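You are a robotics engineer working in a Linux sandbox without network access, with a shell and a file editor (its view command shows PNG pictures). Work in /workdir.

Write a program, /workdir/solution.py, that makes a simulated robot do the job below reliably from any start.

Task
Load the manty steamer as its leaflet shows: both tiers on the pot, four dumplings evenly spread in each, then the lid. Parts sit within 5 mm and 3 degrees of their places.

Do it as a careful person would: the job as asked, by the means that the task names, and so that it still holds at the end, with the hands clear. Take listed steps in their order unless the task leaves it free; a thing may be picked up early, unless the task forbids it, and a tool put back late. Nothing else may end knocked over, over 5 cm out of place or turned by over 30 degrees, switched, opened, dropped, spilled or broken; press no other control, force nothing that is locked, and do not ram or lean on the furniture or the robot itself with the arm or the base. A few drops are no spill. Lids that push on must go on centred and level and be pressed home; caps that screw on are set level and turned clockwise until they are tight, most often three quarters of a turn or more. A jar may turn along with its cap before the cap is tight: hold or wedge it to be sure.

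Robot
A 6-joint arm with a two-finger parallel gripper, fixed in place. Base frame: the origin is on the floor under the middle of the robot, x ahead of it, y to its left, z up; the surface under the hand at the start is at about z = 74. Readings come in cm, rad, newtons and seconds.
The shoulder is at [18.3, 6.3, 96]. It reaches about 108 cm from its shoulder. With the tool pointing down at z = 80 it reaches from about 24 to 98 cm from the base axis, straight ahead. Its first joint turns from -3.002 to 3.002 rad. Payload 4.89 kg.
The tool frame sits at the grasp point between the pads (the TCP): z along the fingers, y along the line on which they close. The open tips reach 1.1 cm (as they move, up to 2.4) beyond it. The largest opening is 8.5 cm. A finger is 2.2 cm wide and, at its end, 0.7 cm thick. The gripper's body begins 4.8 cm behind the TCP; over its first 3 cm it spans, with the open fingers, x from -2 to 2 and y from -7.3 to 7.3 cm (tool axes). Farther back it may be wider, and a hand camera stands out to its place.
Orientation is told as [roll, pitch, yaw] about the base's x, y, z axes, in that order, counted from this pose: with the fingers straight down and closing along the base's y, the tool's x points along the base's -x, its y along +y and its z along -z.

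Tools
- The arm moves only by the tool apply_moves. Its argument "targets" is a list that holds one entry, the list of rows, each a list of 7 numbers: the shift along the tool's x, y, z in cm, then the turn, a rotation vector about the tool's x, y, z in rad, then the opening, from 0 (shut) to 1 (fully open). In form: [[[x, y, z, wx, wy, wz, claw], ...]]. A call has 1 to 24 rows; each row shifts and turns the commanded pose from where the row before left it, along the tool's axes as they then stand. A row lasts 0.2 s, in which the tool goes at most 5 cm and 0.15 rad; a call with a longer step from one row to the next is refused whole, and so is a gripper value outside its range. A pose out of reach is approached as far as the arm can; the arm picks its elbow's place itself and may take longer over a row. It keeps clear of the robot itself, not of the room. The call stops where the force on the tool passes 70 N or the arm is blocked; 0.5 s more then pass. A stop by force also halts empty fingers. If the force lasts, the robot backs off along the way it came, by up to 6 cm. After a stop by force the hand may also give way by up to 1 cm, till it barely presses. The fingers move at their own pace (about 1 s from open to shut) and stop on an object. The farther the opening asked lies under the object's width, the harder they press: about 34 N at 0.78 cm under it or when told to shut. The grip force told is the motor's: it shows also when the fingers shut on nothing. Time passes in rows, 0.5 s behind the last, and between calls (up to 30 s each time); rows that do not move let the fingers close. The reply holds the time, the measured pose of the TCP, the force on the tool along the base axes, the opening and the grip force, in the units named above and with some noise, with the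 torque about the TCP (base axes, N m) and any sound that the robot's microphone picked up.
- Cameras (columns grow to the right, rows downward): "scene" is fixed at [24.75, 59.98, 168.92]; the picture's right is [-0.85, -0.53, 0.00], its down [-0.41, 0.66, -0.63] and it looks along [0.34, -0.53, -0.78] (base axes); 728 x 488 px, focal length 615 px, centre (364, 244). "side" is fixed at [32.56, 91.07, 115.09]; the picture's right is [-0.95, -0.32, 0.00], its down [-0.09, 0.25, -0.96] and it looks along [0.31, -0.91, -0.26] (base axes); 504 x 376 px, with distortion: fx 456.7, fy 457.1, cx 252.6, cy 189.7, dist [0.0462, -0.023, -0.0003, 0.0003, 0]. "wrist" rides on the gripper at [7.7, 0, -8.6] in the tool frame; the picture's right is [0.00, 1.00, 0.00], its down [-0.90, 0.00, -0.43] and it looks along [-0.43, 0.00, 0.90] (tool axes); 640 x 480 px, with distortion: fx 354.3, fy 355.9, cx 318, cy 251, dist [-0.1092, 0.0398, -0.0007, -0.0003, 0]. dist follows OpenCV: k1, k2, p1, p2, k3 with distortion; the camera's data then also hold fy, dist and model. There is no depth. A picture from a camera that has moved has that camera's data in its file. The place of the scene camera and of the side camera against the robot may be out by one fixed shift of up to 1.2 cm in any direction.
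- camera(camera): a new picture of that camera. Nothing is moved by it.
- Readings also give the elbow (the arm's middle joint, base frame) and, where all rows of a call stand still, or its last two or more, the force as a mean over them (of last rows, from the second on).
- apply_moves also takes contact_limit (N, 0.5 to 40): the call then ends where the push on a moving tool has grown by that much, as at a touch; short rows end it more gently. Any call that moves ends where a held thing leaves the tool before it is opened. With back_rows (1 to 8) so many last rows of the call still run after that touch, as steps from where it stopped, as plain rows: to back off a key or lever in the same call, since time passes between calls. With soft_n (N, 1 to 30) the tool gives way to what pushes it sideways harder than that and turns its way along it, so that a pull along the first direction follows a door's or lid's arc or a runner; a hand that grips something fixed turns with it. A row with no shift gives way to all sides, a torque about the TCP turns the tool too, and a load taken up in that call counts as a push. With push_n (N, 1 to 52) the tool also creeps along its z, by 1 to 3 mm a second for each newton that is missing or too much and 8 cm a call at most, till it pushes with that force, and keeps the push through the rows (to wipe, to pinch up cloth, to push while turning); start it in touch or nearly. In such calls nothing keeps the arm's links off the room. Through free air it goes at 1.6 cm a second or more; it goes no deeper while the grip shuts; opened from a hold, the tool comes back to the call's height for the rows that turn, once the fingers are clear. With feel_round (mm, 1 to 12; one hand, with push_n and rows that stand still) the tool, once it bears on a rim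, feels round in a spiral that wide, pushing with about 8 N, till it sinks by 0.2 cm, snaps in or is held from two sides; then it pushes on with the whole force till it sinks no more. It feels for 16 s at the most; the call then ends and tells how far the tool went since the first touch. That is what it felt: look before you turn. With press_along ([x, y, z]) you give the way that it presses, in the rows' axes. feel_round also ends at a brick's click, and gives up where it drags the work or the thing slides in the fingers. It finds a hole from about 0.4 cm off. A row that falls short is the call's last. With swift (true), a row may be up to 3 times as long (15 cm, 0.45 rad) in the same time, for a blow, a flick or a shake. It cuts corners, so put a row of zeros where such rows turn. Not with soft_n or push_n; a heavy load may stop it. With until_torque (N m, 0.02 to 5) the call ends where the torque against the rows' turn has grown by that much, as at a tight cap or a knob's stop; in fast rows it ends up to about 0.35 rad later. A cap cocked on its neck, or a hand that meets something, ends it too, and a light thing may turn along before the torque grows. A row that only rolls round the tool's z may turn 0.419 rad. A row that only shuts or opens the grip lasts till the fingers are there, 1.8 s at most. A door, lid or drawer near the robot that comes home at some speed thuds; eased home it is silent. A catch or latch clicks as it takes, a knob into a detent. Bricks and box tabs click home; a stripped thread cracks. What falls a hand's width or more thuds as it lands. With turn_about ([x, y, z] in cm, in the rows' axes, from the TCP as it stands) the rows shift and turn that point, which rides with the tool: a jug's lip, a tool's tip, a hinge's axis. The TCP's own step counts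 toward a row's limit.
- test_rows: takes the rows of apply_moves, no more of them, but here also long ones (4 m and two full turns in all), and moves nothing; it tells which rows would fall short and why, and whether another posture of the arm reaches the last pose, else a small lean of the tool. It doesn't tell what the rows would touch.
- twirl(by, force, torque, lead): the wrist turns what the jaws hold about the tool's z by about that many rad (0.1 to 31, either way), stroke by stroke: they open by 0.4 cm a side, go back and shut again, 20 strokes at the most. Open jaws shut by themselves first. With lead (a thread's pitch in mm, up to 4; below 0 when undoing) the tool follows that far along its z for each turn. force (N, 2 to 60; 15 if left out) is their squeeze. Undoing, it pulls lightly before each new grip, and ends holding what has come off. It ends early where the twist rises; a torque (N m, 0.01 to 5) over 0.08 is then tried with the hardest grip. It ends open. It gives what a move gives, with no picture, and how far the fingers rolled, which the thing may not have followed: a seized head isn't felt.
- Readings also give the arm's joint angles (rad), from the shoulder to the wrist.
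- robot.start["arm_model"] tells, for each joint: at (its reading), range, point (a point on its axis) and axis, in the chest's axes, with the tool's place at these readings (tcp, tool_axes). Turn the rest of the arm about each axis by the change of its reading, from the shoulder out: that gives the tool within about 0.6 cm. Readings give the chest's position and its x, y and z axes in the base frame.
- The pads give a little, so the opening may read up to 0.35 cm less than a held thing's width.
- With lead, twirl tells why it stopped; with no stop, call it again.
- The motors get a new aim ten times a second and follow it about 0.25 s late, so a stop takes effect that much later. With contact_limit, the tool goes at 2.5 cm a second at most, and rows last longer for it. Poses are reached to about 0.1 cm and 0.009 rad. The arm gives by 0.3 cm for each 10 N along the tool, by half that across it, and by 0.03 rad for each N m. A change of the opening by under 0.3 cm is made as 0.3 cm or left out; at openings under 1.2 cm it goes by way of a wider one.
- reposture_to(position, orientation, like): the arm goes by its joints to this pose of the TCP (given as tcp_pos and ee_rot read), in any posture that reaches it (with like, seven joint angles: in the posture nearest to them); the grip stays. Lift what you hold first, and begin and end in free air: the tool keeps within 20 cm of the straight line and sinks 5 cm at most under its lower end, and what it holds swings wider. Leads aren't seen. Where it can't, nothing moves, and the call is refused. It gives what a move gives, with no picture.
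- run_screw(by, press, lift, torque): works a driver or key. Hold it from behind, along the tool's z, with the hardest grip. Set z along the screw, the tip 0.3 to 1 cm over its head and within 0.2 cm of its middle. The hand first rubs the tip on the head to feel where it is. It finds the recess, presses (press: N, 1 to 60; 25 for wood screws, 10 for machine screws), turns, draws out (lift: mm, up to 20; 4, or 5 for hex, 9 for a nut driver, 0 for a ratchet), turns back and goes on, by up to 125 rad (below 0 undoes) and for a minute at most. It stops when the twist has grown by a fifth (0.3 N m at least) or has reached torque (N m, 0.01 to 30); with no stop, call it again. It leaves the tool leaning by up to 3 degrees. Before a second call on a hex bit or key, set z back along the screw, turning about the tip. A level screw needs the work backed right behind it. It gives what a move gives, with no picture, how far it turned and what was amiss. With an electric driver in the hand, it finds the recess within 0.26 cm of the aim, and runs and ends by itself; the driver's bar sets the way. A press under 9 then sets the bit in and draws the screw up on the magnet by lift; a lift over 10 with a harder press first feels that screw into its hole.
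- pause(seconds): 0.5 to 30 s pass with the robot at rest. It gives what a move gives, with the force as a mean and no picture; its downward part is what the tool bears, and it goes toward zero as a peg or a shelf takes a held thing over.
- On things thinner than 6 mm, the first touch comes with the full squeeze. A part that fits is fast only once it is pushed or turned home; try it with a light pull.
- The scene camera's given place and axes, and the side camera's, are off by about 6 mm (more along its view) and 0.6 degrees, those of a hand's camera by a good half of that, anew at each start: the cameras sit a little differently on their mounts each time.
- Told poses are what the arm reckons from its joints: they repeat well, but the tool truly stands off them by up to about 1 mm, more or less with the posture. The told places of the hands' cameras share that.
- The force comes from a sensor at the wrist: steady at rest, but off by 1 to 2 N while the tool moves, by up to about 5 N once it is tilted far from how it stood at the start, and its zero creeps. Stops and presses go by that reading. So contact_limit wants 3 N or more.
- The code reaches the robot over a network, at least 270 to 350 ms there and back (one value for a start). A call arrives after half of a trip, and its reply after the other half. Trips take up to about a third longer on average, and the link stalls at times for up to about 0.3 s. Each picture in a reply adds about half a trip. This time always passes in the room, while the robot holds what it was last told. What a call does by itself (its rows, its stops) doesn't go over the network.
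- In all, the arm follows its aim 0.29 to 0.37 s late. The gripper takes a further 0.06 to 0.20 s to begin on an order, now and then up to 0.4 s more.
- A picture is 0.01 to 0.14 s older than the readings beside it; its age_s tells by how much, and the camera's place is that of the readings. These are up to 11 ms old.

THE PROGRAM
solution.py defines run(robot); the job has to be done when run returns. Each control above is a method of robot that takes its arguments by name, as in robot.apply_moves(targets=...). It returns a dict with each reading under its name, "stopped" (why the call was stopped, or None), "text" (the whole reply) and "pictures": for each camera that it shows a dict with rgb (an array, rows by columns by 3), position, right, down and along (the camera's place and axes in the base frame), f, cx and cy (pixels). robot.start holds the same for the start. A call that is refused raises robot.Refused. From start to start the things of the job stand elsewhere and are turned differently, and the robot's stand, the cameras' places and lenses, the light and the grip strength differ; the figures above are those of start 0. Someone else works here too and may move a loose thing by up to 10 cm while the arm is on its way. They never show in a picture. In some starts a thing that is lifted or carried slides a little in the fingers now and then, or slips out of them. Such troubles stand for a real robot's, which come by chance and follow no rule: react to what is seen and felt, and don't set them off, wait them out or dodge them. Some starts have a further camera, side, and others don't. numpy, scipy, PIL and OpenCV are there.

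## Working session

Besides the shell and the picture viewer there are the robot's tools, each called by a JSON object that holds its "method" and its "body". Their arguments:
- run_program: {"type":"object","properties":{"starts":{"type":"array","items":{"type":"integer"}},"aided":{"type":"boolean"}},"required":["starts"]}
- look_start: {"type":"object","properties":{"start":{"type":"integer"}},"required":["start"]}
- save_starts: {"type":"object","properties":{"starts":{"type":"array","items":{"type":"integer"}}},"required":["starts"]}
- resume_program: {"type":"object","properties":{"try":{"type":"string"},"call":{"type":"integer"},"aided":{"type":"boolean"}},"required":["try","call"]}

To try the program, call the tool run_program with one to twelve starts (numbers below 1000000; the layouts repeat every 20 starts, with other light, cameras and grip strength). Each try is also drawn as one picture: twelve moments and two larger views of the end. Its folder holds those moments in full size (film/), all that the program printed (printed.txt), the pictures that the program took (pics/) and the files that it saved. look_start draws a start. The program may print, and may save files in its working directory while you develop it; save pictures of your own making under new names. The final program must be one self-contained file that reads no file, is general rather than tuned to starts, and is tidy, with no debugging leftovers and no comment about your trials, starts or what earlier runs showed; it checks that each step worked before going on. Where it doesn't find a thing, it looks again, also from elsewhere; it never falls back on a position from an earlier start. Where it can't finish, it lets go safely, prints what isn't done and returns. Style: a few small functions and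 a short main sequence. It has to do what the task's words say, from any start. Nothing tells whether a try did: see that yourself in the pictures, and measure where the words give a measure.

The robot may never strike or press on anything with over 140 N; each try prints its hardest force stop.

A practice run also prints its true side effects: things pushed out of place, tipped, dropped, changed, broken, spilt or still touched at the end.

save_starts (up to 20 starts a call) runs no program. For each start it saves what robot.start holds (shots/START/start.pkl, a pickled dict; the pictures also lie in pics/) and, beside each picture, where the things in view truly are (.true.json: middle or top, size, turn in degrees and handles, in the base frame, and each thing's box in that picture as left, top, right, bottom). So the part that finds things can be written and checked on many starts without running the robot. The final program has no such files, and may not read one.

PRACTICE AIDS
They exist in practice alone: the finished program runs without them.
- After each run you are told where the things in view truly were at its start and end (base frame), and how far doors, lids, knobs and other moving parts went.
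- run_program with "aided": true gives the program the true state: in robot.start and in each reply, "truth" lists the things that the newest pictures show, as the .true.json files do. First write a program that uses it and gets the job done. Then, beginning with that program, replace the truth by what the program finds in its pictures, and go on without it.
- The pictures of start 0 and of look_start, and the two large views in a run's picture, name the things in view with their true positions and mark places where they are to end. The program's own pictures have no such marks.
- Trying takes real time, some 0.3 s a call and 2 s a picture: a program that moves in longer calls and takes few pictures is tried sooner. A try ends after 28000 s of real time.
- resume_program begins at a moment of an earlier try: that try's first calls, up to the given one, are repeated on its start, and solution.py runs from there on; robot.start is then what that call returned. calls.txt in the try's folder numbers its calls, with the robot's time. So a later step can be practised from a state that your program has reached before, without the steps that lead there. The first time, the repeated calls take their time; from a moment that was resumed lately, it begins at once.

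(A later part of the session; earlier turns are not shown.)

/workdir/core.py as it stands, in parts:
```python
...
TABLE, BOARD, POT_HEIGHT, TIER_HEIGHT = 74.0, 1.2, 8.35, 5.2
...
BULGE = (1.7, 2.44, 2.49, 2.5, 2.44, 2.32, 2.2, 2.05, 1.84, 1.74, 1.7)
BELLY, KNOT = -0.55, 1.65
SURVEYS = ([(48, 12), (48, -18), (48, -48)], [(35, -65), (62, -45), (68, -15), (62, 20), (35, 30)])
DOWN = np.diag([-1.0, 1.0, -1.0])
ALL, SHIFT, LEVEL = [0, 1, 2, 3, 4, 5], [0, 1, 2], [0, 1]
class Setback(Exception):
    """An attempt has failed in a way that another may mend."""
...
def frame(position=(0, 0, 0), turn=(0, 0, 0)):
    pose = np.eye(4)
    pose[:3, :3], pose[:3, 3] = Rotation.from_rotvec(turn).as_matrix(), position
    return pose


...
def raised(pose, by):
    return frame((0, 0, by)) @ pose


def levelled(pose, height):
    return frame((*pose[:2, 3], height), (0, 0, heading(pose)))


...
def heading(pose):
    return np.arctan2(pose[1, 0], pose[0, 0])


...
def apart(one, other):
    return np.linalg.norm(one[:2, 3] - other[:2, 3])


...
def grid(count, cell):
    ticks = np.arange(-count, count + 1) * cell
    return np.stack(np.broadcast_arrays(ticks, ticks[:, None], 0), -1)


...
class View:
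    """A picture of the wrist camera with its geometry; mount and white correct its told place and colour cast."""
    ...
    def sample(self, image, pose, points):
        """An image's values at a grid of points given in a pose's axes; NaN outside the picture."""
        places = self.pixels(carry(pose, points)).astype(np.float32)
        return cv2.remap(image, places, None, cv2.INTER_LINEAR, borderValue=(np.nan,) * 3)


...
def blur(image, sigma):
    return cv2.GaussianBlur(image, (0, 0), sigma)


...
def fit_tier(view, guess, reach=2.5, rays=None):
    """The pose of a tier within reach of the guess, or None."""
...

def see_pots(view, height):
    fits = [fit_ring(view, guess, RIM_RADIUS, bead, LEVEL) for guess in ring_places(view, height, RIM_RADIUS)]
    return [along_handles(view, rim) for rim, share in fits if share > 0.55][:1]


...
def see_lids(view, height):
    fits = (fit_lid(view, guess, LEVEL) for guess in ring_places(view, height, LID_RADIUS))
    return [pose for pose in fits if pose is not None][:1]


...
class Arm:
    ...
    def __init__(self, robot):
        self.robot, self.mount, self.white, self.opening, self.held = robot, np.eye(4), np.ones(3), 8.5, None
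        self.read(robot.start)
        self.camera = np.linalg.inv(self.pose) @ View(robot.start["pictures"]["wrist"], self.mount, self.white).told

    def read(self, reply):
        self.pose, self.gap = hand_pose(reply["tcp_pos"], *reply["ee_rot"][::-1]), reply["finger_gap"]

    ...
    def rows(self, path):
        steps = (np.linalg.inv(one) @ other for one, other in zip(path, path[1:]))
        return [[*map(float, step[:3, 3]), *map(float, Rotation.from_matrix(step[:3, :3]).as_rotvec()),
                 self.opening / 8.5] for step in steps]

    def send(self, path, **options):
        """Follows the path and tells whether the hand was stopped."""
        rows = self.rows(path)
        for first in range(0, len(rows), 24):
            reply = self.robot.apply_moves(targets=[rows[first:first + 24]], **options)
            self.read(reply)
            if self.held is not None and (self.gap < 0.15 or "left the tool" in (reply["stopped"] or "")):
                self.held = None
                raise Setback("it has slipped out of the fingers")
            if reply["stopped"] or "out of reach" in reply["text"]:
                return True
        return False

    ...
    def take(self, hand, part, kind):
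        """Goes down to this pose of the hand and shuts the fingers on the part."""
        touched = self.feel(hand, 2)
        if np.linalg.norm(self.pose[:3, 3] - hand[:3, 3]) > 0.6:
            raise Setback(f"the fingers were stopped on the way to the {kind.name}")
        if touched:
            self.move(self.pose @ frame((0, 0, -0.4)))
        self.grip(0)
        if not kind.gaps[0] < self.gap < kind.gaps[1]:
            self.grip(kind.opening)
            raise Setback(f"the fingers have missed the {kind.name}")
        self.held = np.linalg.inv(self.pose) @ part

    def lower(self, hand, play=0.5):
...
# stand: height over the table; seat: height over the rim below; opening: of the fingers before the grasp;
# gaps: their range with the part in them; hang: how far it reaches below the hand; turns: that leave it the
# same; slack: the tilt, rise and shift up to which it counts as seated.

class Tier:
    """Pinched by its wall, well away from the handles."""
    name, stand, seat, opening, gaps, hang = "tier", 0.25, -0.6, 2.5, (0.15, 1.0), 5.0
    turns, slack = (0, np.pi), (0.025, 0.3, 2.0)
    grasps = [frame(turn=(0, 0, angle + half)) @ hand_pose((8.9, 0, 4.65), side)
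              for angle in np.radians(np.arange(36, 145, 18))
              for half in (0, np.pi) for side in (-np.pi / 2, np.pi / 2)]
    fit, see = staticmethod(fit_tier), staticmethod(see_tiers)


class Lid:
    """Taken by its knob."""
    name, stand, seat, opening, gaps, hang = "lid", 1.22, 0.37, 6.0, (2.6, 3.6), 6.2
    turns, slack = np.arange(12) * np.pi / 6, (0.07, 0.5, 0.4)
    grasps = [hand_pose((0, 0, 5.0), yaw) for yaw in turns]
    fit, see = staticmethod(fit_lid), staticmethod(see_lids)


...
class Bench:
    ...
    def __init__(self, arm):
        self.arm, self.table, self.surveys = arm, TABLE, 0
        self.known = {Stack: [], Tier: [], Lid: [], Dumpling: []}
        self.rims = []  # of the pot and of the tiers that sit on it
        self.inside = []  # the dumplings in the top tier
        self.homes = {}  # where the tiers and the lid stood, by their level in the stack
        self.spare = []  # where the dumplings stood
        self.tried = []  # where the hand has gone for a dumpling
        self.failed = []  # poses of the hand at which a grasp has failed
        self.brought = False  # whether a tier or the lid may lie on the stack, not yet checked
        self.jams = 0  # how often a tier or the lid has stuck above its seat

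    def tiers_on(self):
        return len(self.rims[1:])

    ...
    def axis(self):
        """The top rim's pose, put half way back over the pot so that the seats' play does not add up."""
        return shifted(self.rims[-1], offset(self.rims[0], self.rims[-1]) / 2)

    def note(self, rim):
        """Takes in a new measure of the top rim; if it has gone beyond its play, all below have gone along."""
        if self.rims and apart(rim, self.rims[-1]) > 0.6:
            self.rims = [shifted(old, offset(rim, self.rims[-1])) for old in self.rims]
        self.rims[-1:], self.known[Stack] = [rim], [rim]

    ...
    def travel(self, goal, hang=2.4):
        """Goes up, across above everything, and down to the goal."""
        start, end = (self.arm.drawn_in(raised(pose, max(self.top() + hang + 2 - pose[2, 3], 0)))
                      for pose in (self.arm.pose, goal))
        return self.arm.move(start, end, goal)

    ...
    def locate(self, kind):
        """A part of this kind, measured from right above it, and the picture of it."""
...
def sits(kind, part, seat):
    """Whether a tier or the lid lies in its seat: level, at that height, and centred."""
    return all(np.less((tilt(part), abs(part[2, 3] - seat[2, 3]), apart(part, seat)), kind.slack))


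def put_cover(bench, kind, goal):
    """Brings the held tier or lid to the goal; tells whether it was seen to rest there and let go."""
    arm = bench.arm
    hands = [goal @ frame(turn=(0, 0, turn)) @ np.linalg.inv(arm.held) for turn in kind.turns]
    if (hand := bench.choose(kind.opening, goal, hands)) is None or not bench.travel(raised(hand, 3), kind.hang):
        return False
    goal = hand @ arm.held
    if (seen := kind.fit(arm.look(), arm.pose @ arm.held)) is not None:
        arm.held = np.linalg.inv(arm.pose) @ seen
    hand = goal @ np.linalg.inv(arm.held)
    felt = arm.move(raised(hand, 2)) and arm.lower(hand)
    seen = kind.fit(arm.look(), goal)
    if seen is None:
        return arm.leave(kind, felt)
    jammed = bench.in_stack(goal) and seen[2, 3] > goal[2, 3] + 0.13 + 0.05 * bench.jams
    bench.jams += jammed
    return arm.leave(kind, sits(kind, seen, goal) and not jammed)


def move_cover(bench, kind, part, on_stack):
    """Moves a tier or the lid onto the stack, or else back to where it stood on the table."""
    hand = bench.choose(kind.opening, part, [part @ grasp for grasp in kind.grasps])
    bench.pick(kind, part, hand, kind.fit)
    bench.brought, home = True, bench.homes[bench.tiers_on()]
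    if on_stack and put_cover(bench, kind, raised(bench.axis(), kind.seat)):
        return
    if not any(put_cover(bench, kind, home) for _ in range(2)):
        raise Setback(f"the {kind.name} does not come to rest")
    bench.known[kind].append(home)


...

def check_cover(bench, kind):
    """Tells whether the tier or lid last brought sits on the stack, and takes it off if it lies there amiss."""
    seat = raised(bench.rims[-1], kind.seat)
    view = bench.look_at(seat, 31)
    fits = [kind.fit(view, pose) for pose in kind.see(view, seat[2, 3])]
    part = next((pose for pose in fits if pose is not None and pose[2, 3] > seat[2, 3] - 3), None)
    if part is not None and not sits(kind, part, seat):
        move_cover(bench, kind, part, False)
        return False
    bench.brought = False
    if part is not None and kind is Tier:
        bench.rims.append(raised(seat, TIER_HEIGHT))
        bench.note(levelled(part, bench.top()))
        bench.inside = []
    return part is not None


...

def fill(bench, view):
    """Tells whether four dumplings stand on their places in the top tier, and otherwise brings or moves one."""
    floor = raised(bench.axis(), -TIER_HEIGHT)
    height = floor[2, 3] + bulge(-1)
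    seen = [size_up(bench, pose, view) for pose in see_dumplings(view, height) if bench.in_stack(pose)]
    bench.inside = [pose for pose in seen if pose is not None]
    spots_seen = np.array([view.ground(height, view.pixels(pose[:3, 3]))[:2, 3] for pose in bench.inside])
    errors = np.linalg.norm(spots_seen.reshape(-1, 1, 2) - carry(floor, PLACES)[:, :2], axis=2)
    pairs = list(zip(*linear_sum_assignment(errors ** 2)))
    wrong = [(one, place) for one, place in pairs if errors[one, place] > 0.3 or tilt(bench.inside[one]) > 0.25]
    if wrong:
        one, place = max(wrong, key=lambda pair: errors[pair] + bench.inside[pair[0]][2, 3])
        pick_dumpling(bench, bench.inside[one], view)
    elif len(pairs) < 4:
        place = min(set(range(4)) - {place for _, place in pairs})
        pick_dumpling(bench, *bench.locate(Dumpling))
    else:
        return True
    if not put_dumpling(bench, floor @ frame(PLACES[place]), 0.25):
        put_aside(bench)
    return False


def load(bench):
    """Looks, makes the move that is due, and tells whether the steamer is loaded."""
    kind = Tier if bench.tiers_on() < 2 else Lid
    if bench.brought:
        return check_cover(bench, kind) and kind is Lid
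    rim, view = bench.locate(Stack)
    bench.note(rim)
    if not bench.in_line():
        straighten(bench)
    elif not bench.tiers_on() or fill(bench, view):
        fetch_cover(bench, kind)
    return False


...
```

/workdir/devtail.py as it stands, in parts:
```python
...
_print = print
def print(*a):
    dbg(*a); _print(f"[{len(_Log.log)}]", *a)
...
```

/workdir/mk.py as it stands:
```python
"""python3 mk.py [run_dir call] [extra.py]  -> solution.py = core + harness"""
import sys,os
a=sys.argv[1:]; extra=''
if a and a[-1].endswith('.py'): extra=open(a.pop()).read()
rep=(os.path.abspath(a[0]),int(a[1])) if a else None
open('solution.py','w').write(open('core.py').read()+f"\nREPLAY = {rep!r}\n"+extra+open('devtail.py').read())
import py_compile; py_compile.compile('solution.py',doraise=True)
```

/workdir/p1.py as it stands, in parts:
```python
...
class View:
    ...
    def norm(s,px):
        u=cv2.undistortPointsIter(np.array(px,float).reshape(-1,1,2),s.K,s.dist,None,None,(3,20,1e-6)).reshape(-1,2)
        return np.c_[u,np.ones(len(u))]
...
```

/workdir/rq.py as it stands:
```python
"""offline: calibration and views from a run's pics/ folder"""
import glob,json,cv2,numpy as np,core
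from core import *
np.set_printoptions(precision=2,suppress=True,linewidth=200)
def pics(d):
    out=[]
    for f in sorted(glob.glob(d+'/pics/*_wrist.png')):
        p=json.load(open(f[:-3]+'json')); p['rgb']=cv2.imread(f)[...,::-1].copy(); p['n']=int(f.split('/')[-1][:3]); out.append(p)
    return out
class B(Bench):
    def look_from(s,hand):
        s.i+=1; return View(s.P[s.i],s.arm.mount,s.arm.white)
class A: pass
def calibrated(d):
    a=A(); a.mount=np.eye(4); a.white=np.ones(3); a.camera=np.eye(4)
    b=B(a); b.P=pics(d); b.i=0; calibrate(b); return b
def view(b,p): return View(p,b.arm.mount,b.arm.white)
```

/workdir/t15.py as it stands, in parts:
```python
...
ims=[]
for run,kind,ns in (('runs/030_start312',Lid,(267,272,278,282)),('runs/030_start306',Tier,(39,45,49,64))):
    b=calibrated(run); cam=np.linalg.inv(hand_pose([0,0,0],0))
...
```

View /workdir/v/m.png

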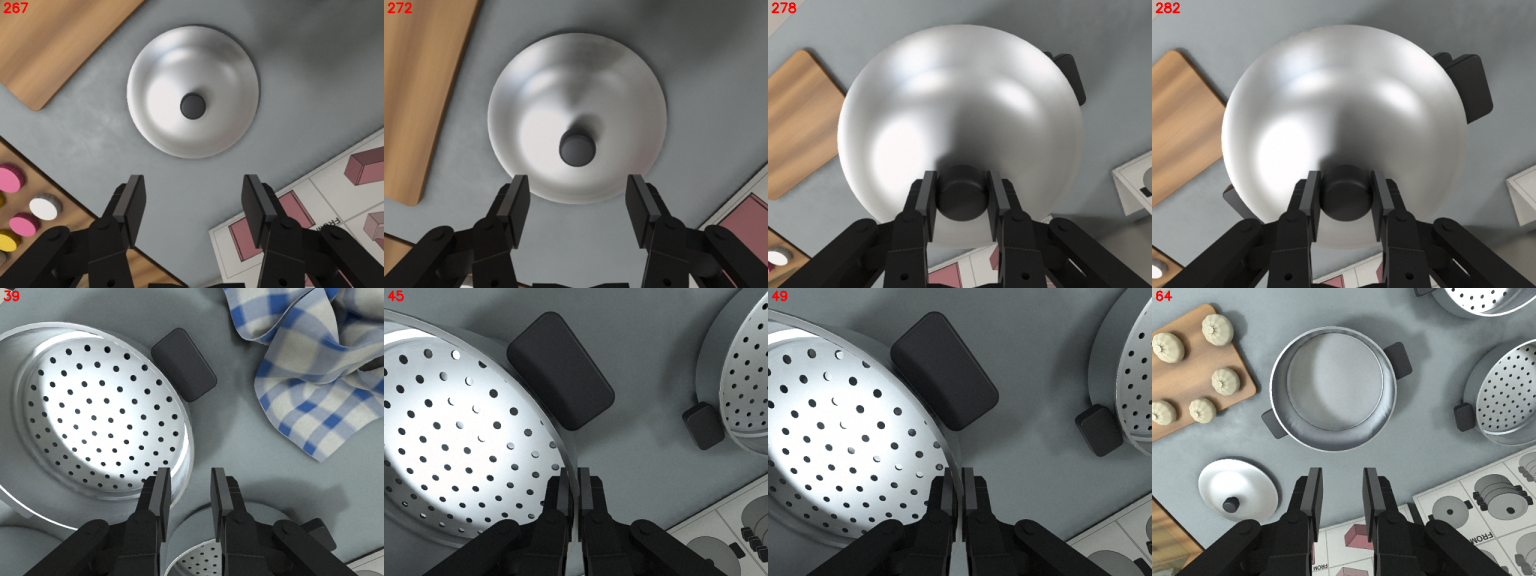

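```bash
cd /workdir && cat > solution.py <<'E'
def run(robot):
    print({k: robot.start.get(k) for k in ("t", "tcp_pos", "ee_rot", "contact_force", "wrist_torque", "finger_gap", "stopped")})
E
```

```text
(no output)
```

{"method": "resume_program", "body": {"try": "030_start312", "call": 238}}

```text
start 312: the program ran to its end; ended at 484 s after 0 calls; force stops 0; side effects: ms lid is still touched; picture: runs/031_start312/film.png
truly, at the start (base frame, cm): steamer pot middle [53.0, -23.7, 78.2], turned -93.0 degrees; steamer tier middle [42.6, 3.8, 76.8], turned -92.0 degrees; frozen dumpling middle [44.6, -42.4, 76.9], turned 90.0 degrees; frozen dumpling middle [46.6, -48.5, 76.9], turned -173.0 degrees; frozen dumpling middle [44.6, -57.2, 76.9], turned -176.0 degrees; frozen dumpling middle [50.3, -64.4, 76.3], turned 138.0 degrees; steamer tier middle [65.8, 3.7, 76.8], turned -81.0 degrees; frozen dumpling middle [34.7, -37.1, 76.3], turned -162.0 degrees; frozen dumpling middle [34.5, -46.1, 76.9], turned 147.0 degrees; frozen dumpling middle [36.8, -57.2, 76.9], turned 12.0 degrees; frozen dumpling middle [36.8, -64.6, 76.9], turned 59.0 degrees; steamer lid middle [61.8, -48.6, 76.9], turned 100.0 degrees; checked towel middle [46.9, 27.2, 76.0], its own corners [[43.9, 34.1, 74.1], [56.3, 29.1, 74.1], [58.5, 19.7, 74.1], [36.6, 25.2, 74.2]], 22% lying open; steamer leaflet middle [87.7, 15.6, 88.3], turned -90.0 degrees
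truly, at the end (base frame, cm): steamer pot middle [53.0, -23.7, 78.2], turned -93.0 degrees; steamer tier middle [53.0, -23.7, 84.3], turned -93.0 degrees; frozen dumpling middle [56.4, -20.4, 83.6], turned 140.0 degrees; frozen dumpling middle [49.9, -20.4, 83.6], turned -162.0 degrees; frozen dumpling middle [56.1, -27.2, 83.6], turned 174.0 degrees; frozen dumpling middle [49.6, -26.8, 88.2], turned 179.0 degrees; steamer tier middle [53.0, -23.8, 88.9], turned -93.0 degrees; frozen dumpling middle [56.2, -27.4, 88.2], turned -140.0 degrees; frozen dumpling middle [49.4, -26.9, 83.6], turned 77.0 degrees; frozen dumpling middle [49.8, -20.3, 88.2], turned 32.0 degrees; frozen dumpling middle [56.4, -20.5, 88.2], turned 178.0 degrees; steamer lid middle [53.0, -23.6, 96.5], turned 128.0 degrees; dumpling board middle [40.7, -53.5, 74.6], turned -90.0 degrees; bun box leaflet middle [91.4, -41.0, 88.3], turned -90.0 degrees
truly, parts that move: pink bun box right front ear turns from 90 (shut) to 0 (open) degrees: -0 at the start, -0 to -0 on the way, -0 at the end; light switch rocker turns from -7 (shut) to 7 (open) degrees: 7 at the start, 7 to 7 on the way, 7 at the end; pink bun box left inner wall turns from 90 (shut) to 0 (open) degrees: 0 at the start, 0 to 0 on the way, 0 at the end; pink bun box left wall top turns from 90 (shut) to 0 (open) degrees: 0 at the start, 0 to 0 on the way, 0 at the end; pink bun box front wall turns from 90 (shut) to 0 (open) degrees: 0 at the start, 0 to 0 on the way, 0 at the end
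{'t': 483.6, 'tcp_pos': [52.95, -23.56, 99.89], 'ee_rot': [0.004, 0.0, -0.569], 'contact_force': [0.4, 0.1, -1.2], 'wrist_torque': [-0.03, 0.04, 0.01], 'finger_gap': 3.2, 'stopped': None}
```

{"method": "resume_program", "body": {"try": "030_start306", "call": 34}}

```text
start 306: the program ran to its end; ended at 77 s after 0 calls; force stops 0; side effects: ms tier0 is still touched; picture: runs/032_start306/film.png
truly, at the start (base frame, cm): steamer pot middle [47.7, -19.0, 78.2], turned -89.0 degrees; steamer tier middle [36.8, 7.5, 76.8], turned -88.0 degrees; frozen dumpling middle [39.6, -37.4, 76.9], turned 90.0 degrees; frozen dumpling middle [42.3, -44.5, 76.9], turned 165.0 degrees; frozen dumpling middle [39.6, -52.2, 76.9], turned -176.0 degrees; frozen dumpling middle [35.8, -62.4, 76.9], turned 25.0 degrees; steamer tier middle [60.0, 9.7, 76.8], turned -88.0 degrees; frozen dumpling middle [32.2, -34.1, 76.9], turned 84.0 degrees; frozen dumpling middle [31.1, -43.4, 76.9], turned 131.0 degrees; frozen dumpling middle [28.5, -52.8, 76.9], turned 87.0 degrees; frozen dumpling middle [25.7, -61.7, 76.2], turned 8.0 degrees; steamer lid middle [61.7, -50.1, 76.9], turned -113.0 degrees; dumpling board middle [35.7, -48.5, 74.6], turned -90.0 degrees
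truly, at the end (base frame, cm): steamer pot middle [47.6, -20.5, 78.2], turned -84.0 degrees; steamer tier middle [47.7, -19.1, 86.8], turned -87.0 degrees; frozen dumpling middle [39.6, -37.4, 76.9], turned 90.0 degrees; frozen dumpling middle [42.3, -44.5, 76.9], turned 165.0 degrees; frozen dumpling middle [39.6, -52.2, 76.9], turned -176.0 degrees; frozen dumpling middle [35.8, -62.4, 76.9], turned 25.0 degrees; steamer tier middle [60.0, 9.7, 76.8], turned -88.0 degrees; frozen dumpling middle [32.2, -34.1, 76.9], turned 84.0 degrees; frozen dumpling middle [31.1, -43.4, 76.9], turned 131.0 degrees; frozen dumpling middle [28.5, -52.8, 76.9], turned 87.0 degrees; frozen dumpling middle [25.7, -61.7, 76.2], turned 8.0 degrees; steamer lid middle [61.7, -50.1, 76.9], turned -113.0 degrees; steamer leaflet middle [82.5, 8.2, 88.3], turned -84.0 degrees; bun box leaflet middle [86.4, -36.0, 88.3], turned -90.0 degrees; dumpling board middle [35.7, -48.5, 74.6], turned -90.0 degrees
{'t': 77.0, 'tcp_pos': [52.7, -11.82, 89.33], 'ee_rot': [0.005, -0.003, -0.6], 'contact_force': [0.0, 0.2, -2.2], 'wrist_torque': [0.1, -0.09, 0.0], 'finger_gap': 0.36, 'stopped': None}
```

{"method": "resume_program", "body": {"try": "030_start312", "call": 242}}

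```text
start 312: the program ran to its end; ended at 489 s after 0 calls; force stops 0; side effects: ms lid is still touched; picture: runs/033_start312/film.png
truly, at the start (base frame, cm): steamer pot middle [53.0, -23.7, 78.2], turned -93.0 degrees; steamer tier middle [42.6, 3.8, 76.8], turned -92.0 degrees; frozen dumpling middle [44.6, -42.4, 76.9], turned 90.0 degrees; frozen dumpling middle [46.6, -48.5, 76.9], turned -173.0 degrees; frozen dumpling middle [44.6, -57.2, 76.9], turned -176.0 degrees; frozen dumpling middle [50.3, -64.4, 76.3], turned 138.0 degrees; steamer tier middle [65.8, 3.7, 76.8], turned -81.0 degrees; frozen dumpling middle [34.7, -37.1, 76.3], turned -162.0 degrees; frozen dumpling middle [34.5, -46.1, 76.9], turned 147.0 degrees; frozen dumpling middle [36.8, -57.2, 76.9], turned 12.0 degrees; frozen dumpling middle [36.8, -64.6, 76.9], turned 59.0 degrees; steamer lid middle [61.8, -48.6, 76.9], turned 100.0 degrees; checked towel middle [46.9, 27.2, 76.0], its own corners [[43.9, 34.1, 74.1], [56.3, 29.1, 74.1], [58.5, 19.7, 74.1], [36.6, 25.2, 74.2]], 22% lying open; steamer leaflet middle [87.7, 15.6, 88.3], turned -90.0 degrees
truly, at the end (base frame, cm): steamer pot middle [53.0, -23.7, 78.2], turned -93.0 degrees; steamer tier middle [53.0, -23.7, 84.3], turned -93.0 degrees; steamer tier middle [53.0, -23.8, 88.9], turned -93.0 degrees; frozen dumpling middle [56.4, -20.5, 88.2], turned 178.0 degrees; steamer lid middle [53.0, -23.8, 93.6], turned 128.0 degrees; dumpling board middle [40.7, -53.5, 74.6], turned -90.0 degrees; bun box leaflet middle [91.4, -41.0, 88.3], turned -90.0 degrees
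{'t': 489.3, 'tcp_pos': [52.92, -23.81, 96.94], 'ee_rot': [0.005, 0.007, -0.569], 'contact_force': [0.3, 0.1, 0.4], 'wrist_torque': [-0.05, 0.01, 0.0], 'finger_gap': 3.2, 'stopped': "stopped in row 7: the force on the tool changed by as much as was asked; the commanded pose now lies on the row's line, as far along as the tool got"}
```

```bash
cd /workdir && cat > t16.py <<'E'
from rq import *
def told(v): return v.told
for run,kind,ns,rest in (('runs/030_start312',Lid,(278,282),(53,-23.7,92)),('runs/030_start306',Tier,(45,49,79,83),(47.7,-19.5,82)),('runs/030_start306',Lid,(292,297,329,333),(47.7,-20.5,92))):
    b=calibrated(run)
    for p in b.P:
        if p['n'] in ns:
            v=view(b,p); dz=3 if ns.index(p['n'])%2==0 else 0
            g=frame(np.array(rest)+(0,0,dz)); f=kind.fit(v,g)
            if f is not None: f=kind.fit(v,f)
            print(run[-3:],kind.name,p['n'],None if f is None else (f[:3,3],np.degrees(f[:2,2]),round(np.degrees(heading(f)),1)))
E
python3 t16.py
```

```text
312 lid 278 (array([ 52.97, -23.56,  94.87]), array([0.02, 0.2 ]), np.float64(-0.0))
312 lid 282 (array([ 52.91, -23.79,  91.95]), array([ 0.31, -0.  ]), np.float64(-0.0))
306 tier 45 (array([ 47.9 , -19.19,  84.38]), array([-2.78,  0.32]), np.float64(-86.7))
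306 tier 49 None
306 tier 79 (array([ 47.95, -20.65,  84.62]), array([-0.67, -0.71]), np.float64(-82.6))
306 tier 83 (array([ 47.72, -20.56,  81.84]), array([-0.04,  0.05]), np.float64(-84.1))
306 lid 292 None
306 lid 297 (array([ 47.97, -20.37,  92.03]), array([3.87, 1.98]), np.float64(-0.1))
306 lid 329 (array([ 47.86, -20.53,  95.1 ]), array([-0.38, -1.53]), np.float64(0.0))
306 lid 333 (array([ 47.89, -20.41,  92.06]), array([0.28, 0.15]), np.float64(-0.0))
```

{"method": "resume_program", "body": {"try": "030_start312", "call": 244}}

```text
start 312: the program ran to its end; ended at 492 s after 0 calls; force stops 0; side effects: none; picture: runs/034_start312/film.png
truly, at the start (base frame, cm): steamer pot middle [53.0, -23.7, 78.2], turned -93.0 degrees; steamer tier middle [42.6, 3.8, 76.8], turned -92.0 degrees; frozen dumpling middle [44.6, -42.4, 76.9], turned 90.0 degrees; frozen dumpling middle [46.6, -48.5, 76.9], turned -173.0 degrees; frozen dumpling middle [44.6, -57.2, 76.9], turned -176.0 degrees; frozen dumpling middle [50.3, -64.4, 76.3], turned 138.0 degrees; steamer tier middle [65.8, 3.7, 76.8], turned -81.0 degrees; frozen dumpling middle [34.7, -37.1, 76.3], turned -162.0 degrees; frozen dumpling middle [34.5, -46.1, 76.9], turned 147.0 degrees; frozen dumpling middle [36.8, -57.2, 76.9], turned 12.0 degrees; frozen dumpling middle [36.8, -64.6, 76.9], turned 59.0 degrees; steamer lid middle [61.8, -48.6, 76.9], turned 100.0 degrees; checked towel middle [46.9, 27.2, 76.0], its own corners [[43.9, 34.1, 74.1], [56.3, 29.1, 74.1], [58.5, 19.7, 74.1], [36.6, 25.2, 74.2]], 22% lying open; steamer leaflet middle [87.7, 15.6, 88.3], turned -90.0 degrees
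truly, at the end (base frame, cm): steamer pot middle [53.0, -23.7, 78.2], turned -93.0 degrees; steamer tier middle [53.0, -23.7, 84.3], turned -93.0 degrees; steamer tier middle [52.8, -23.9, 88.9], turned -93.0 degrees; frozen dumpling middle [55.8, -20.7, 88.2], turned 178.0 degrees; steamer lid middle [53.0, -23.8, 93.6], turned 127.0 degrees; dumpling board middle [40.7, -53.5, 74.6], turned -90.0 degrees; bun box leaflet middle [91.4, -41.0, 88.3], turned -90.0 degrees
{'t': 491.4, 'tcp_pos': [52.92, -23.81, 96.94], 'ee_rot': [0.005, 0.009, -0.569], 'contact_force': [0.6, 0.1, 0.7], 'wrist_torque': [-0.02, 0.09, 0.01], 'finger_gap': 6.08, 'stopped': None}
```

{"method": "resume_program", "body": {"try": "030_start312", "call": 243}}

```text
start 312: the program ran to its end; ended at 490 s after 0 calls; force stops 0; side effects: ms lid is still touched; picture: runs/035_start312/film.png
truly, at the start (base frame, cm): steamer pot middle [53.0, -23.7, 78.2], turned -93.0 degrees; steamer tier middle [42.6, 3.8, 76.8], turned -92.0 degrees; frozen dumpling middle [44.6, -42.4, 76.9], turned 90.0 degrees; frozen dumpling middle [46.6, -48.5, 76.9], turned -173.0 degrees; frozen dumpling middle [44.6, -57.2, 76.9], turned -176.0 degrees; frozen dumpling middle [50.3, -64.4, 76.3], turned 138.0 degrees; steamer tier middle [65.8, 3.7, 76.8], turned -81.0 degrees; frozen dumpling middle [34.7, -37.1, 76.3], turned -162.0 degrees; frozen dumpling middle [34.5, -46.1, 76.9], turned 147.0 degrees; frozen dumpling middle [36.8, -57.2, 76.9], turned 12.0 degrees; frozen dumpling middle [36.8, -64.6, 76.9], turned 59.0 degrees; steamer lid middle [61.8, -48.6, 76.9], turned 100.0 degrees; checked towel middle [46.9, 27.2, 76.0], its own corners [[43.9, 34.1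, 74.1], [56.3, 29.1, 74.1], [58.5, 19.7, 74.1], [36.6, 25.2, 74.2]], 22% lying open; steamer leaflet middle [87.7, 15.6, 88.3], turned -90.0 degrees
truly, at the end (base frame, cm): steamer pot middle [53.0, -23.7, 78.2], turned -93.0 degrees; steamer tier middle [53.0, -23.7, 84.3], turned -93.0 degrees; steamer tier middle [53.0, -23.8, 88.9], turned -93.0 degrees; frozen dumpling middle [56.4, -20.5, 88.2], turned 178.0 degrees; steamer lid middle [53.0, -23.8, 93.6], turned 128.0 degrees; dumpling board middle [40.7, -53.5, 74.6], turned -90.0 degrees; bun box leaflet middle [91.4, -41.0, 88.3], turned -90.0 degrees
{'t': 489.6, 'tcp_pos': [52.93, -23.81, 96.93], 'ee_rot': [0.005, 0.007, -0.569], 'contact_force': [0.3, 0.1, 0.4], 'wrist_torque': [-0.03, 0.01, 0.01], 'finger_gap': 3.2, 'stopped': None}
```

```bash
cd /workdir && cp solution.py stub.py && cp final.py solution.py && md5sum solution.py final.py
```

```text
6f0b5d2022f5037d6b46abec9f976355  solution.py
6f0b5d2022f5037d6b46abec9f976355  final.py
```

```bash
cd /workdir && cat > solution.py <<'E'
def run(robot):
    def go(rows):
        r = robot.apply_moves(targets=[rows])
        print({k: r.get(k) for k in ("t", "tcp_pos", "ee_rot", "contact_force", "wrist_torque", "finger_gap", "stopped")})
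    for _ in range(3):
        go([[0.0] * 7] * 3)
E
```

```text
(no output)
```

{"method": "resume_program", "body": {"try": "030_start312", "call": 243}}

```text
start 312: the program ran to its end; ended at 495 s after 3 calls; force stops 0; side effects: ms lid is still touched; picture: runs/036_start312/film.png
truly, at the start (base frame, cm): steamer pot middle [53.0, -23.7, 78.2], turned -93.0 degrees; steamer tier middle [42.6, 3.8, 76.8], turned -92.0 degrees; frozen dumpling middle [44.6, -42.4, 76.9], turned 90.0 degrees; frozen dumpling middle [46.6, -48.5, 76.9], turned -173.0 degrees; frozen dumpling middle [44.6, -57.2, 76.9], turned -176.0 degrees; frozen dumpling middle [50.3, -64.4, 76.3], turned 138.0 degrees; steamer tier middle [65.8, 3.7, 76.8], turned -81.0 degrees; frozen dumpling middle [34.7, -37.1, 76.3], turned -162.0 degrees; frozen dumpling middle [34.5, -46.1, 76.9], turned 147.0 degrees; frozen dumpling middle [36.8, -57.2, 76.9], turned 12.0 degrees; frozen dumpling middle [36.8, -64.6, 76.9], turned 59.0 degrees; steamer lid middle [61.8, -48.6, 76.9], turned 100.0 degrees; checked towel middle [46.9, 27.2, 76.0], its own corners [[43.9, 34.1, 74.1], [56.3, 29.1, 74.1], [58.5, 19.7, 74.1], [36.6, 25.2, 74.2]], 22% lying open; steamer leaflet middle [87.7, 15.6, 88.3], turned -90.0 degrees
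truly, at the end (base frame, cm): steamer pot middle [53.0, -23.7, 78.2], turned -93.0 degrees; steamer tier middle [53.0, -23.7, 84.3], turned -93.0 degrees; steamer tier middle [53.1, -23.8, 88.9], turned -93.0 degrees; steamer lid middle [53.0, -23.9, 93.7], turned 127.0 degrees; dumpling board middle [40.7, -53.5, 74.6], turned -90.0 degrees; bun box leaflet middle [91.4, -41.0, 88.3], turned -90.0 degrees
{'t': 491.4, 'tcp_pos': [52.91, -23.8, 96.94], 'ee_rot': [0.002, 0.0, -0.569], 'contact_force': [0.1, 0.1, -1.3], 'wrist_torque': [-0.01, 0.03, 0.01], 'finger_gap': 3.2, 'stopped': None}
{'t': 493.0, 'tcp_pos': [52.91, -23.8, 96.95], 'ee_rot': [0.002, 0.0, -0.569], 'contact_force': [0.4, 0.1, -1.4], 'wrist_torque': [-0.01, 0.07, 0.01], 'finger_gap': 3.2, 'stopped': None}
{'t': 494.6, 'tcp_pos': [52.91, -23.8, 96.94], 'ee_rot': [0.002, 0.0, -0.569], 'contact_force': [0.4, 0.0, -1.3], 'wrist_torque': [0.0, 0.06, 0.01], 'finger_gap': 3.2, 'stopped': None}
```

```bash
cd /workdir && cat > solution.py <<'E'
def run(robot):
    def go(rows):
        r = robot.apply_moves(targets=[rows])
        print({k: r.get(k) for k in ("t", "tcp_pos", "ee_rot", "contact_force", "wrist_torque", "finger_gap", "stopped")})
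    go([[0.0] * 6 + [6 / 8.5]])
    robot.camera(camera="wrist")
E
```

```text
(no output)
```

{"method": "resume_program", "body": {"try": "030_start312", "call": 243}}

```text
start 312: the program ran to its end; ended at 492 s after 2 calls; force stops 0; side effects: none; picture: runs/037_start312/film.png
truly, at the start (base frame, cm): steamer pot middle [53.0, -23.7, 78.2], turned -93.0 degrees; steamer tier middle [42.6, 3.8, 76.8], turned -92.0 degrees; frozen dumpling middle [44.6, -42.4, 76.9], turned 90.0 degrees; frozen dumpling middle [46.6, -48.5, 76.9], turned -173.0 degrees; frozen dumpling middle [44.6, -57.2, 76.9], turned -176.0 degrees; frozen dumpling middle [50.3, -64.4, 76.3], turned 138.0 degrees; steamer tier middle [65.8, 3.7, 76.8], turned -81.0 degrees; frozen dumpling middle [34.7, -37.1, 76.3], turned -162.0 degrees; frozen dumpling middle [34.5, -46.1, 76.9], turned 147.0 degrees; frozen dumpling middle [36.8, -57.2, 76.9], turned 12.0 degrees; frozen dumpling middle [36.8, -64.6, 76.9], turned 59.0 degrees; steamer lid middle [61.8, -48.6, 76.9], turned 100.0 degrees; checked towel middle [46.9, 27.2, 76.0], its own corners [[43.9, 34.1, 74.1], [56.3, 29.1, 74.1], [58.5, 19.7, 74.1], [36.6, 25.2, 74.2]], 22% lying open; steamer leaflet middle [87.7, 15.6, 88.3], turned -90.0 degrees
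truly, at the end (base frame, cm): steamer pot middle [53.0, -23.7, 78.2], turned -93.0 degrees; steamer tier middle [53.0, -23.7, 84.3], turned -93.0 degrees; steamer tier middle [52.8, -23.9, 88.9], turned -93.0 degrees; steamer lid middle [53.0, -23.8, 93.6], turned 127.0 degrees; dumpling board middle [40.7, -53.5, 74.6], turned -90.0 degrees; bun box leaflet middle [91.4, -41.0, 88.3], turned -90.0 degrees
{'t': 491.4, 'tcp_pos': [52.92, -23.81, 96.94], 'ee_rot': [0.005, 0.009, -0.569], 'contact_force': [0.4, 0.0, 0.7], 'wrist_torque': [-0.01, 0.07, 0.01], 'finger_gap': 6.08, 'stopped': None}
```

```bash
cd /workdir && cp final.py solution.py && md5sum solution.py
```

```text
6f0b5d2022f5037d6b46abec9f976355  solution.py
```

```bash
cd /workdir && cat > t17.py <<'E'
import glob,pickle,sys
from rq import *
out=[]
for run in sorted(glob.glob('runs/028_*')+glob.glob('runs/029_*')+glob.glob('runs/030_*')):
    try: b=calibrated(run)
    except Exception as e: print(run,'cal',repr(e)); continue
    after=b.P[-1]; va=view(b,after); h=b.table+POT_HEIGHT+2*4.6
    lid=see_lids(va,h+0.37)
    if not lid: print(run,'no lid'); continue
    for p in b.P[-2:-12:-1]:
        v=view(b,p)
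        if abs(v.eye[2]-h-27)>1 or apart(v.pose,lid[0])>9: continue
        t=fit_tier(v,levelled(lid[0],h-5.2),2)
        if t is not None: out.append((run,b.arm.mount,b.arm.white,levelled(t,h),p,after)); break
    else: print(run,'no before')
pickle.dump(out,open('lidpairs.pkl','wb')); print(len(out))
E
time python3 t17.py
cat > t18.py <<'E'
import pickle
from rq import *
D=pickle.load(open('lidpairs.pkl','rb')); rows=[]
for run,m,w,rim,p,q in D[-6:]:
    ims=[]
    for pic in (p,q):
        v=View(pic,m,w)
        for s in (-1,1): ims.append(np.nan_to_num(v.sample(v.rgb,rim,grid(70,0.05)+(s*10.8,0,-0.9))).astype(np.uint8))
    rows.append(np.hstack([ims[0],ims[2],ims[1],ims[3]]))
cv2.imwrite('v/handles.png',np.vstack([np.hstack(rows[i:i+2]) for i in (0,2,4)])[...,::-1])
E
python3 t18.py
```

```text
32
real	7m37.949s
user	7m32.826s
sys	0m4.346s
```

View /workdir/v/handles.png

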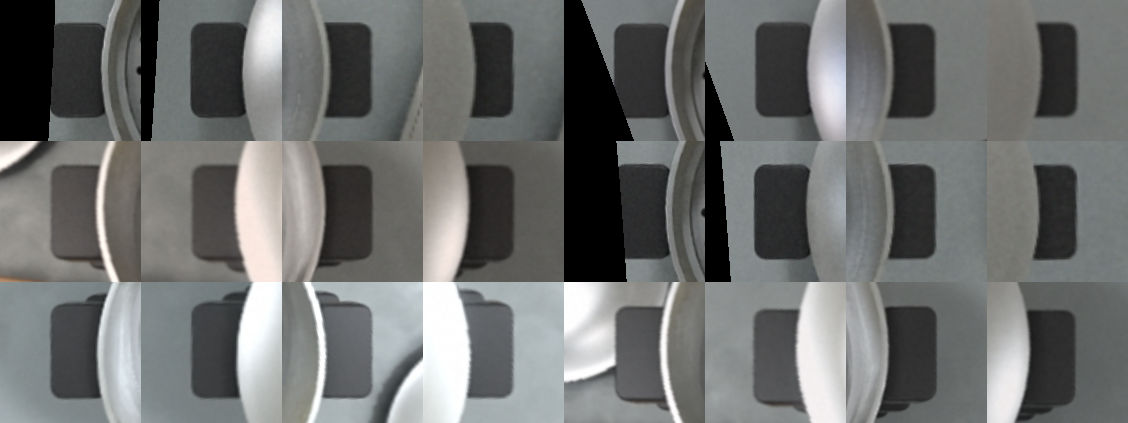

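```bash
cd /workdir && cat > t19.py <<'E'
import pickle,time
from rq import *
D=pickle.load(open('lidpairs.pkl','rb'))
def handle_shift(before, after, rim):
    """How far a tier's handles have gone from one picture to another."""
    points = np.vstack([grid(30, 0.1)[:, 18:43] + (x, 0, -0.9) for x in (-11.7, 11.7)])
    def shape(view, pose):
        plan = view.sample(blur(view.grey, 1), pose, points)
        return np.clip(plan - np.nanpercentile(plan, 15), 0.1, 0.45)
    first = shape(before, rim)
    return min(grid(12, 0.04).reshape(-1, 3), key=lambda by: np.nanmean((shape(after, rim @ frame(by)) - first) ** 2))
for run,m,w,rim,p,q in D:
    t=time.time(); s=handle_shift(View(p,m,w),View(q,m,w),rim)
    print(run[5:],(rim[:3,:3]@s)[:2],'%.2f'%np.linalg.norm(s),'%.1fs'%(time.time()-t),end=' | ')
E
python3 t19.py
```

```text
028_start81 [-0.04 -0.  ] 0.04 0.4s | 028_start82 [-0.08 -0.01] 0.08 0.4s | 028_start83 [0. 0.] 0.00 0.4s | 028_start84 [0.04 0.04] 0.06 0.4s | 028_start85 [ 0.04 -0.  ] 0.04 0.4s | 028_start86 [-0.04  0.04] 0.06 0.4s | 028_start87 [0. 0.] 0.00 0.4s | 028_start88 [0. 0.] 0.00 0.4s | 028_start89 [-0.04  0.  ] 0.04 0.4s | 028_start90 [-0.04  0.  ] 0.04 0.4s | 028_start91 [-0.   -0.04] 0.04 0.4s | 028_start92 [-0.04  0.  ] 0.04 0.4s | 029_start213 [-0.04 -0.04] 0.06 0.4s | 029_start214 [-0.04  0.  ] 0.04 0.4s | 029_start215 [-0.04  0.04] 0.06 0.4s | 029_start216 [0. 0.] 0.00 0.4s | 029_start217 [-0.04  0.04] 0.06 0.4s | 029_start218 [0. 0.] 0.00 0.4s | 029_start219 [-0.04 -0.01] 0.04 0.4s | 029_start220 [-0.04  0.04] 0.06 0.4s | 029_start221 [-0.    0.04] 0.04 0.4s | 029_start222 [-0.04 -0.01] 0.04 0.4s | 030_start303 [-0.    0.04] 0.04 0.4s | 030_start304 [-0.08 -0.01] 0.08 0.4s | 030_start305 [-0.04  0.  ] 0.04 0.4s | 030_start306 [0. 0.] 0.00 0.4s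 | 030_start307 [ 0.04 -0.01] 0.04 0.4s | 030_start308 [ 0.05 -0.08] 0.09 0.4s | 030_start309 [0. 0.] 0.00 0.4s | 030_start310 [0.   0.04] 0.04 0.4s | 030_start311 [-0.04  0.  ] 0.04 0.4s | 030_start312 [-0.21 -0.11] 0.23 0.4s | 
```

```bash
cd /workdir && cp final.py final_v1.py && python3 - <<'E'
s=open('final.py').read()
def rep(a,b):
    global s
    assert s.count(a)==1,a
    s=s.replace(a,b)
rep('''def see_pots(view, height):''','''def handle_shift(before, after, rim):
    """How far the handles under a rim have gone from one picture to another."""
    def shape(view, pose):
        plan = view.sample(blur(view.grey, 1), pose, points)
        return np.clip(plan - np.nanpercentile(plan, 15), 0.1, 0.45)
    points = np.vstack([grid(30, 0.1)[:, 18:43] + (x, 0, -0.9) for x in (-11.7, 11.7)])
    first, shifts = shape(before, rim), grid(12, 0.04).reshape(-1, 3)
    return np.linalg.norm(min(shifts, key=lambda by: np.nanmean((shape(after, rim @ frame(by)) - first) ** 2)))


def see_pots(view, height):''')
rep('''# gaps: their range with the part in them; hang: how far it reaches below the hand; turns: that leave it the
# same; slack: the tilt, rise and shift up to which it counts as seated.
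''','''# gaps: their range with the part in them; turns: that leave it the same; slack: the tilt, rise and shift up
# to which it counts as seated.
''')
rep('''name, stand, seat, opening, gaps, hang = "tier", 0.25, -0.6, 2.5, (0.15, 1.0), 5.0''','''name, stand, seat, opening, gaps = "tier", 0.25, -0.6, 2.5, (0.15, 1.0)''')
rep('''name, stand, seat, opening, gaps, hang = "lid", 1.22, 0.37, 6.0, (2.6, 3.6), 6.2''','''name, stand, seat, opening, gaps = "lid", 1.22, 0.37, 6.0, (2.6, 3.6)''')
rep('''BELLY, KNOT = -0.55, 1.65
''','''BELLY, KNOT = -0.55, 1.65
HANG = 8.0  # how far a tier or the lid may reach below the hand once it has tipped in the fingers
''')
rep('''not bench.travel(raised(hand, 3), kind.hang):''','''not bench.travel(raised(hand, 5.5), HANG):''')
rep('''        self.jams = 0  # how often a tier or the lid has stuck above its seat
''','''        self.eased = False  # whether it was set down there rather than dropped
        self.uncovered = None  # the last picture of the open stack
        self.jams = 0  # how often a tier or the lid has stuck above its seat
        self.doubts = 0  # how often one was taken off to see the dumplings again
''')
rep('''    bench.brought, home = True, bench.homes[bench.tiers_on()]
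    if on_stack and put_cover(bench, kind, raised(bench.axis(), kind.seat)):
        return
''','''    bench.brought, bench.eased, home = True, False, bench.homes[bench.tiers_on()]
    if on_stack and put_cover(bench, kind, raised(bench.axis(), kind.seat)):
        bench.eased = True
        return
''')
rep('''def check_cover(bench, kind):
    """Tells whether the tier or lid last brought sits on the stack, and takes it off if it lies there amiss."""
''','''def shaken(bench, kind, view):
    """Whether the dumplings under the tier or lid last brought may have slid, as it fell there or jolted them."""
    jolted = kind is Lid and handle_shift(bench.uncovered, view, bench.rims[-1]) > 0.14
    doubt = bench.tiers_on() > 0 and bench.doubts < 2 and (jolted or not bench.eased)
    bench.doubts += doubt
    return doubt


def check_cover(bench, kind):
    """Tells whether the tier or lid last brought sits on the stack, and takes it off if anything is amiss."""
''')
rep('''    if part is not None and not sits(kind, part, seat):
''','''    if part is not None and (not sits(kind, part, seat) or shaken(bench, kind, view)):
''')
rep('''    rim, view = bench.locate(Stack)
    bench.note(rim)
''','''    rim, bench.uncovered = bench.locate(Stack)
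    bench.note(rim)
''')
rep('''fill(bench, view):
        fetch_cover''','''fill(bench, bench.uncovered):
        fetch_cover''')
rep('''raise Setback("it has slipped out of the fingers")''','''raise Setback(f"the {self.burden} has slipped out of the fingers")''')
rep('''        self.robot, self.mount, self.white, self.opening, self.held = robot, np.eye(4), np.ones(3), 8.5, None
''','''        self.robot, self.mount, self.white, self.opening = robot, np.eye(4), np.ones(3), 8.5
        self.held, self.burden = None, None  # the held part's pose in the tool's axes, and its name
''')
rep('''        self.held = np.linalg.inv(self.pose) @ part
''','''        self.held, self.burden = np.linalg.inv(self.pose) @ part, kind.name
''')
open('final.py','w').write(s)
E
cat > inj_j.py <<'E'

_rng = np.random.default_rng()
_count = 0
_shift = handle_shift
def handle_shift(*a):
    s = _shift(*a); print("   handle shift", round(float(s), 2)); return s
def inject(robot, where, kw):
    """jolts the top tier once through the lid, just before it is let go"""
    global _count
    rows = kw["targets"][0]
    if where == "fetch_cover>move_cover>put_cover>leave>grip" and rows[0][6] > 0.6 and _count < 1:
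        _count += 1
        a = _rng.uniform(0, 6.28); x, y = 0.9 * np.cos(a), 0.9 * np.sin(a)
        robot.apply_moves(targets=[[[x, y, 0, 0, 0, 0, 0], [0.] * 7, [-x / 2, -y / 2, 0, 0, 0, 0, 0], [0.] * 7]])
        _print("   jolted")
    return robot.apply_moves(**kw)
E
awk 'length>120' final.py; grep -n "\.hang\|kind.hang" final.py; cp final.py core.py; python3 mk.py inj_j.py
```

```text
(no output)
```

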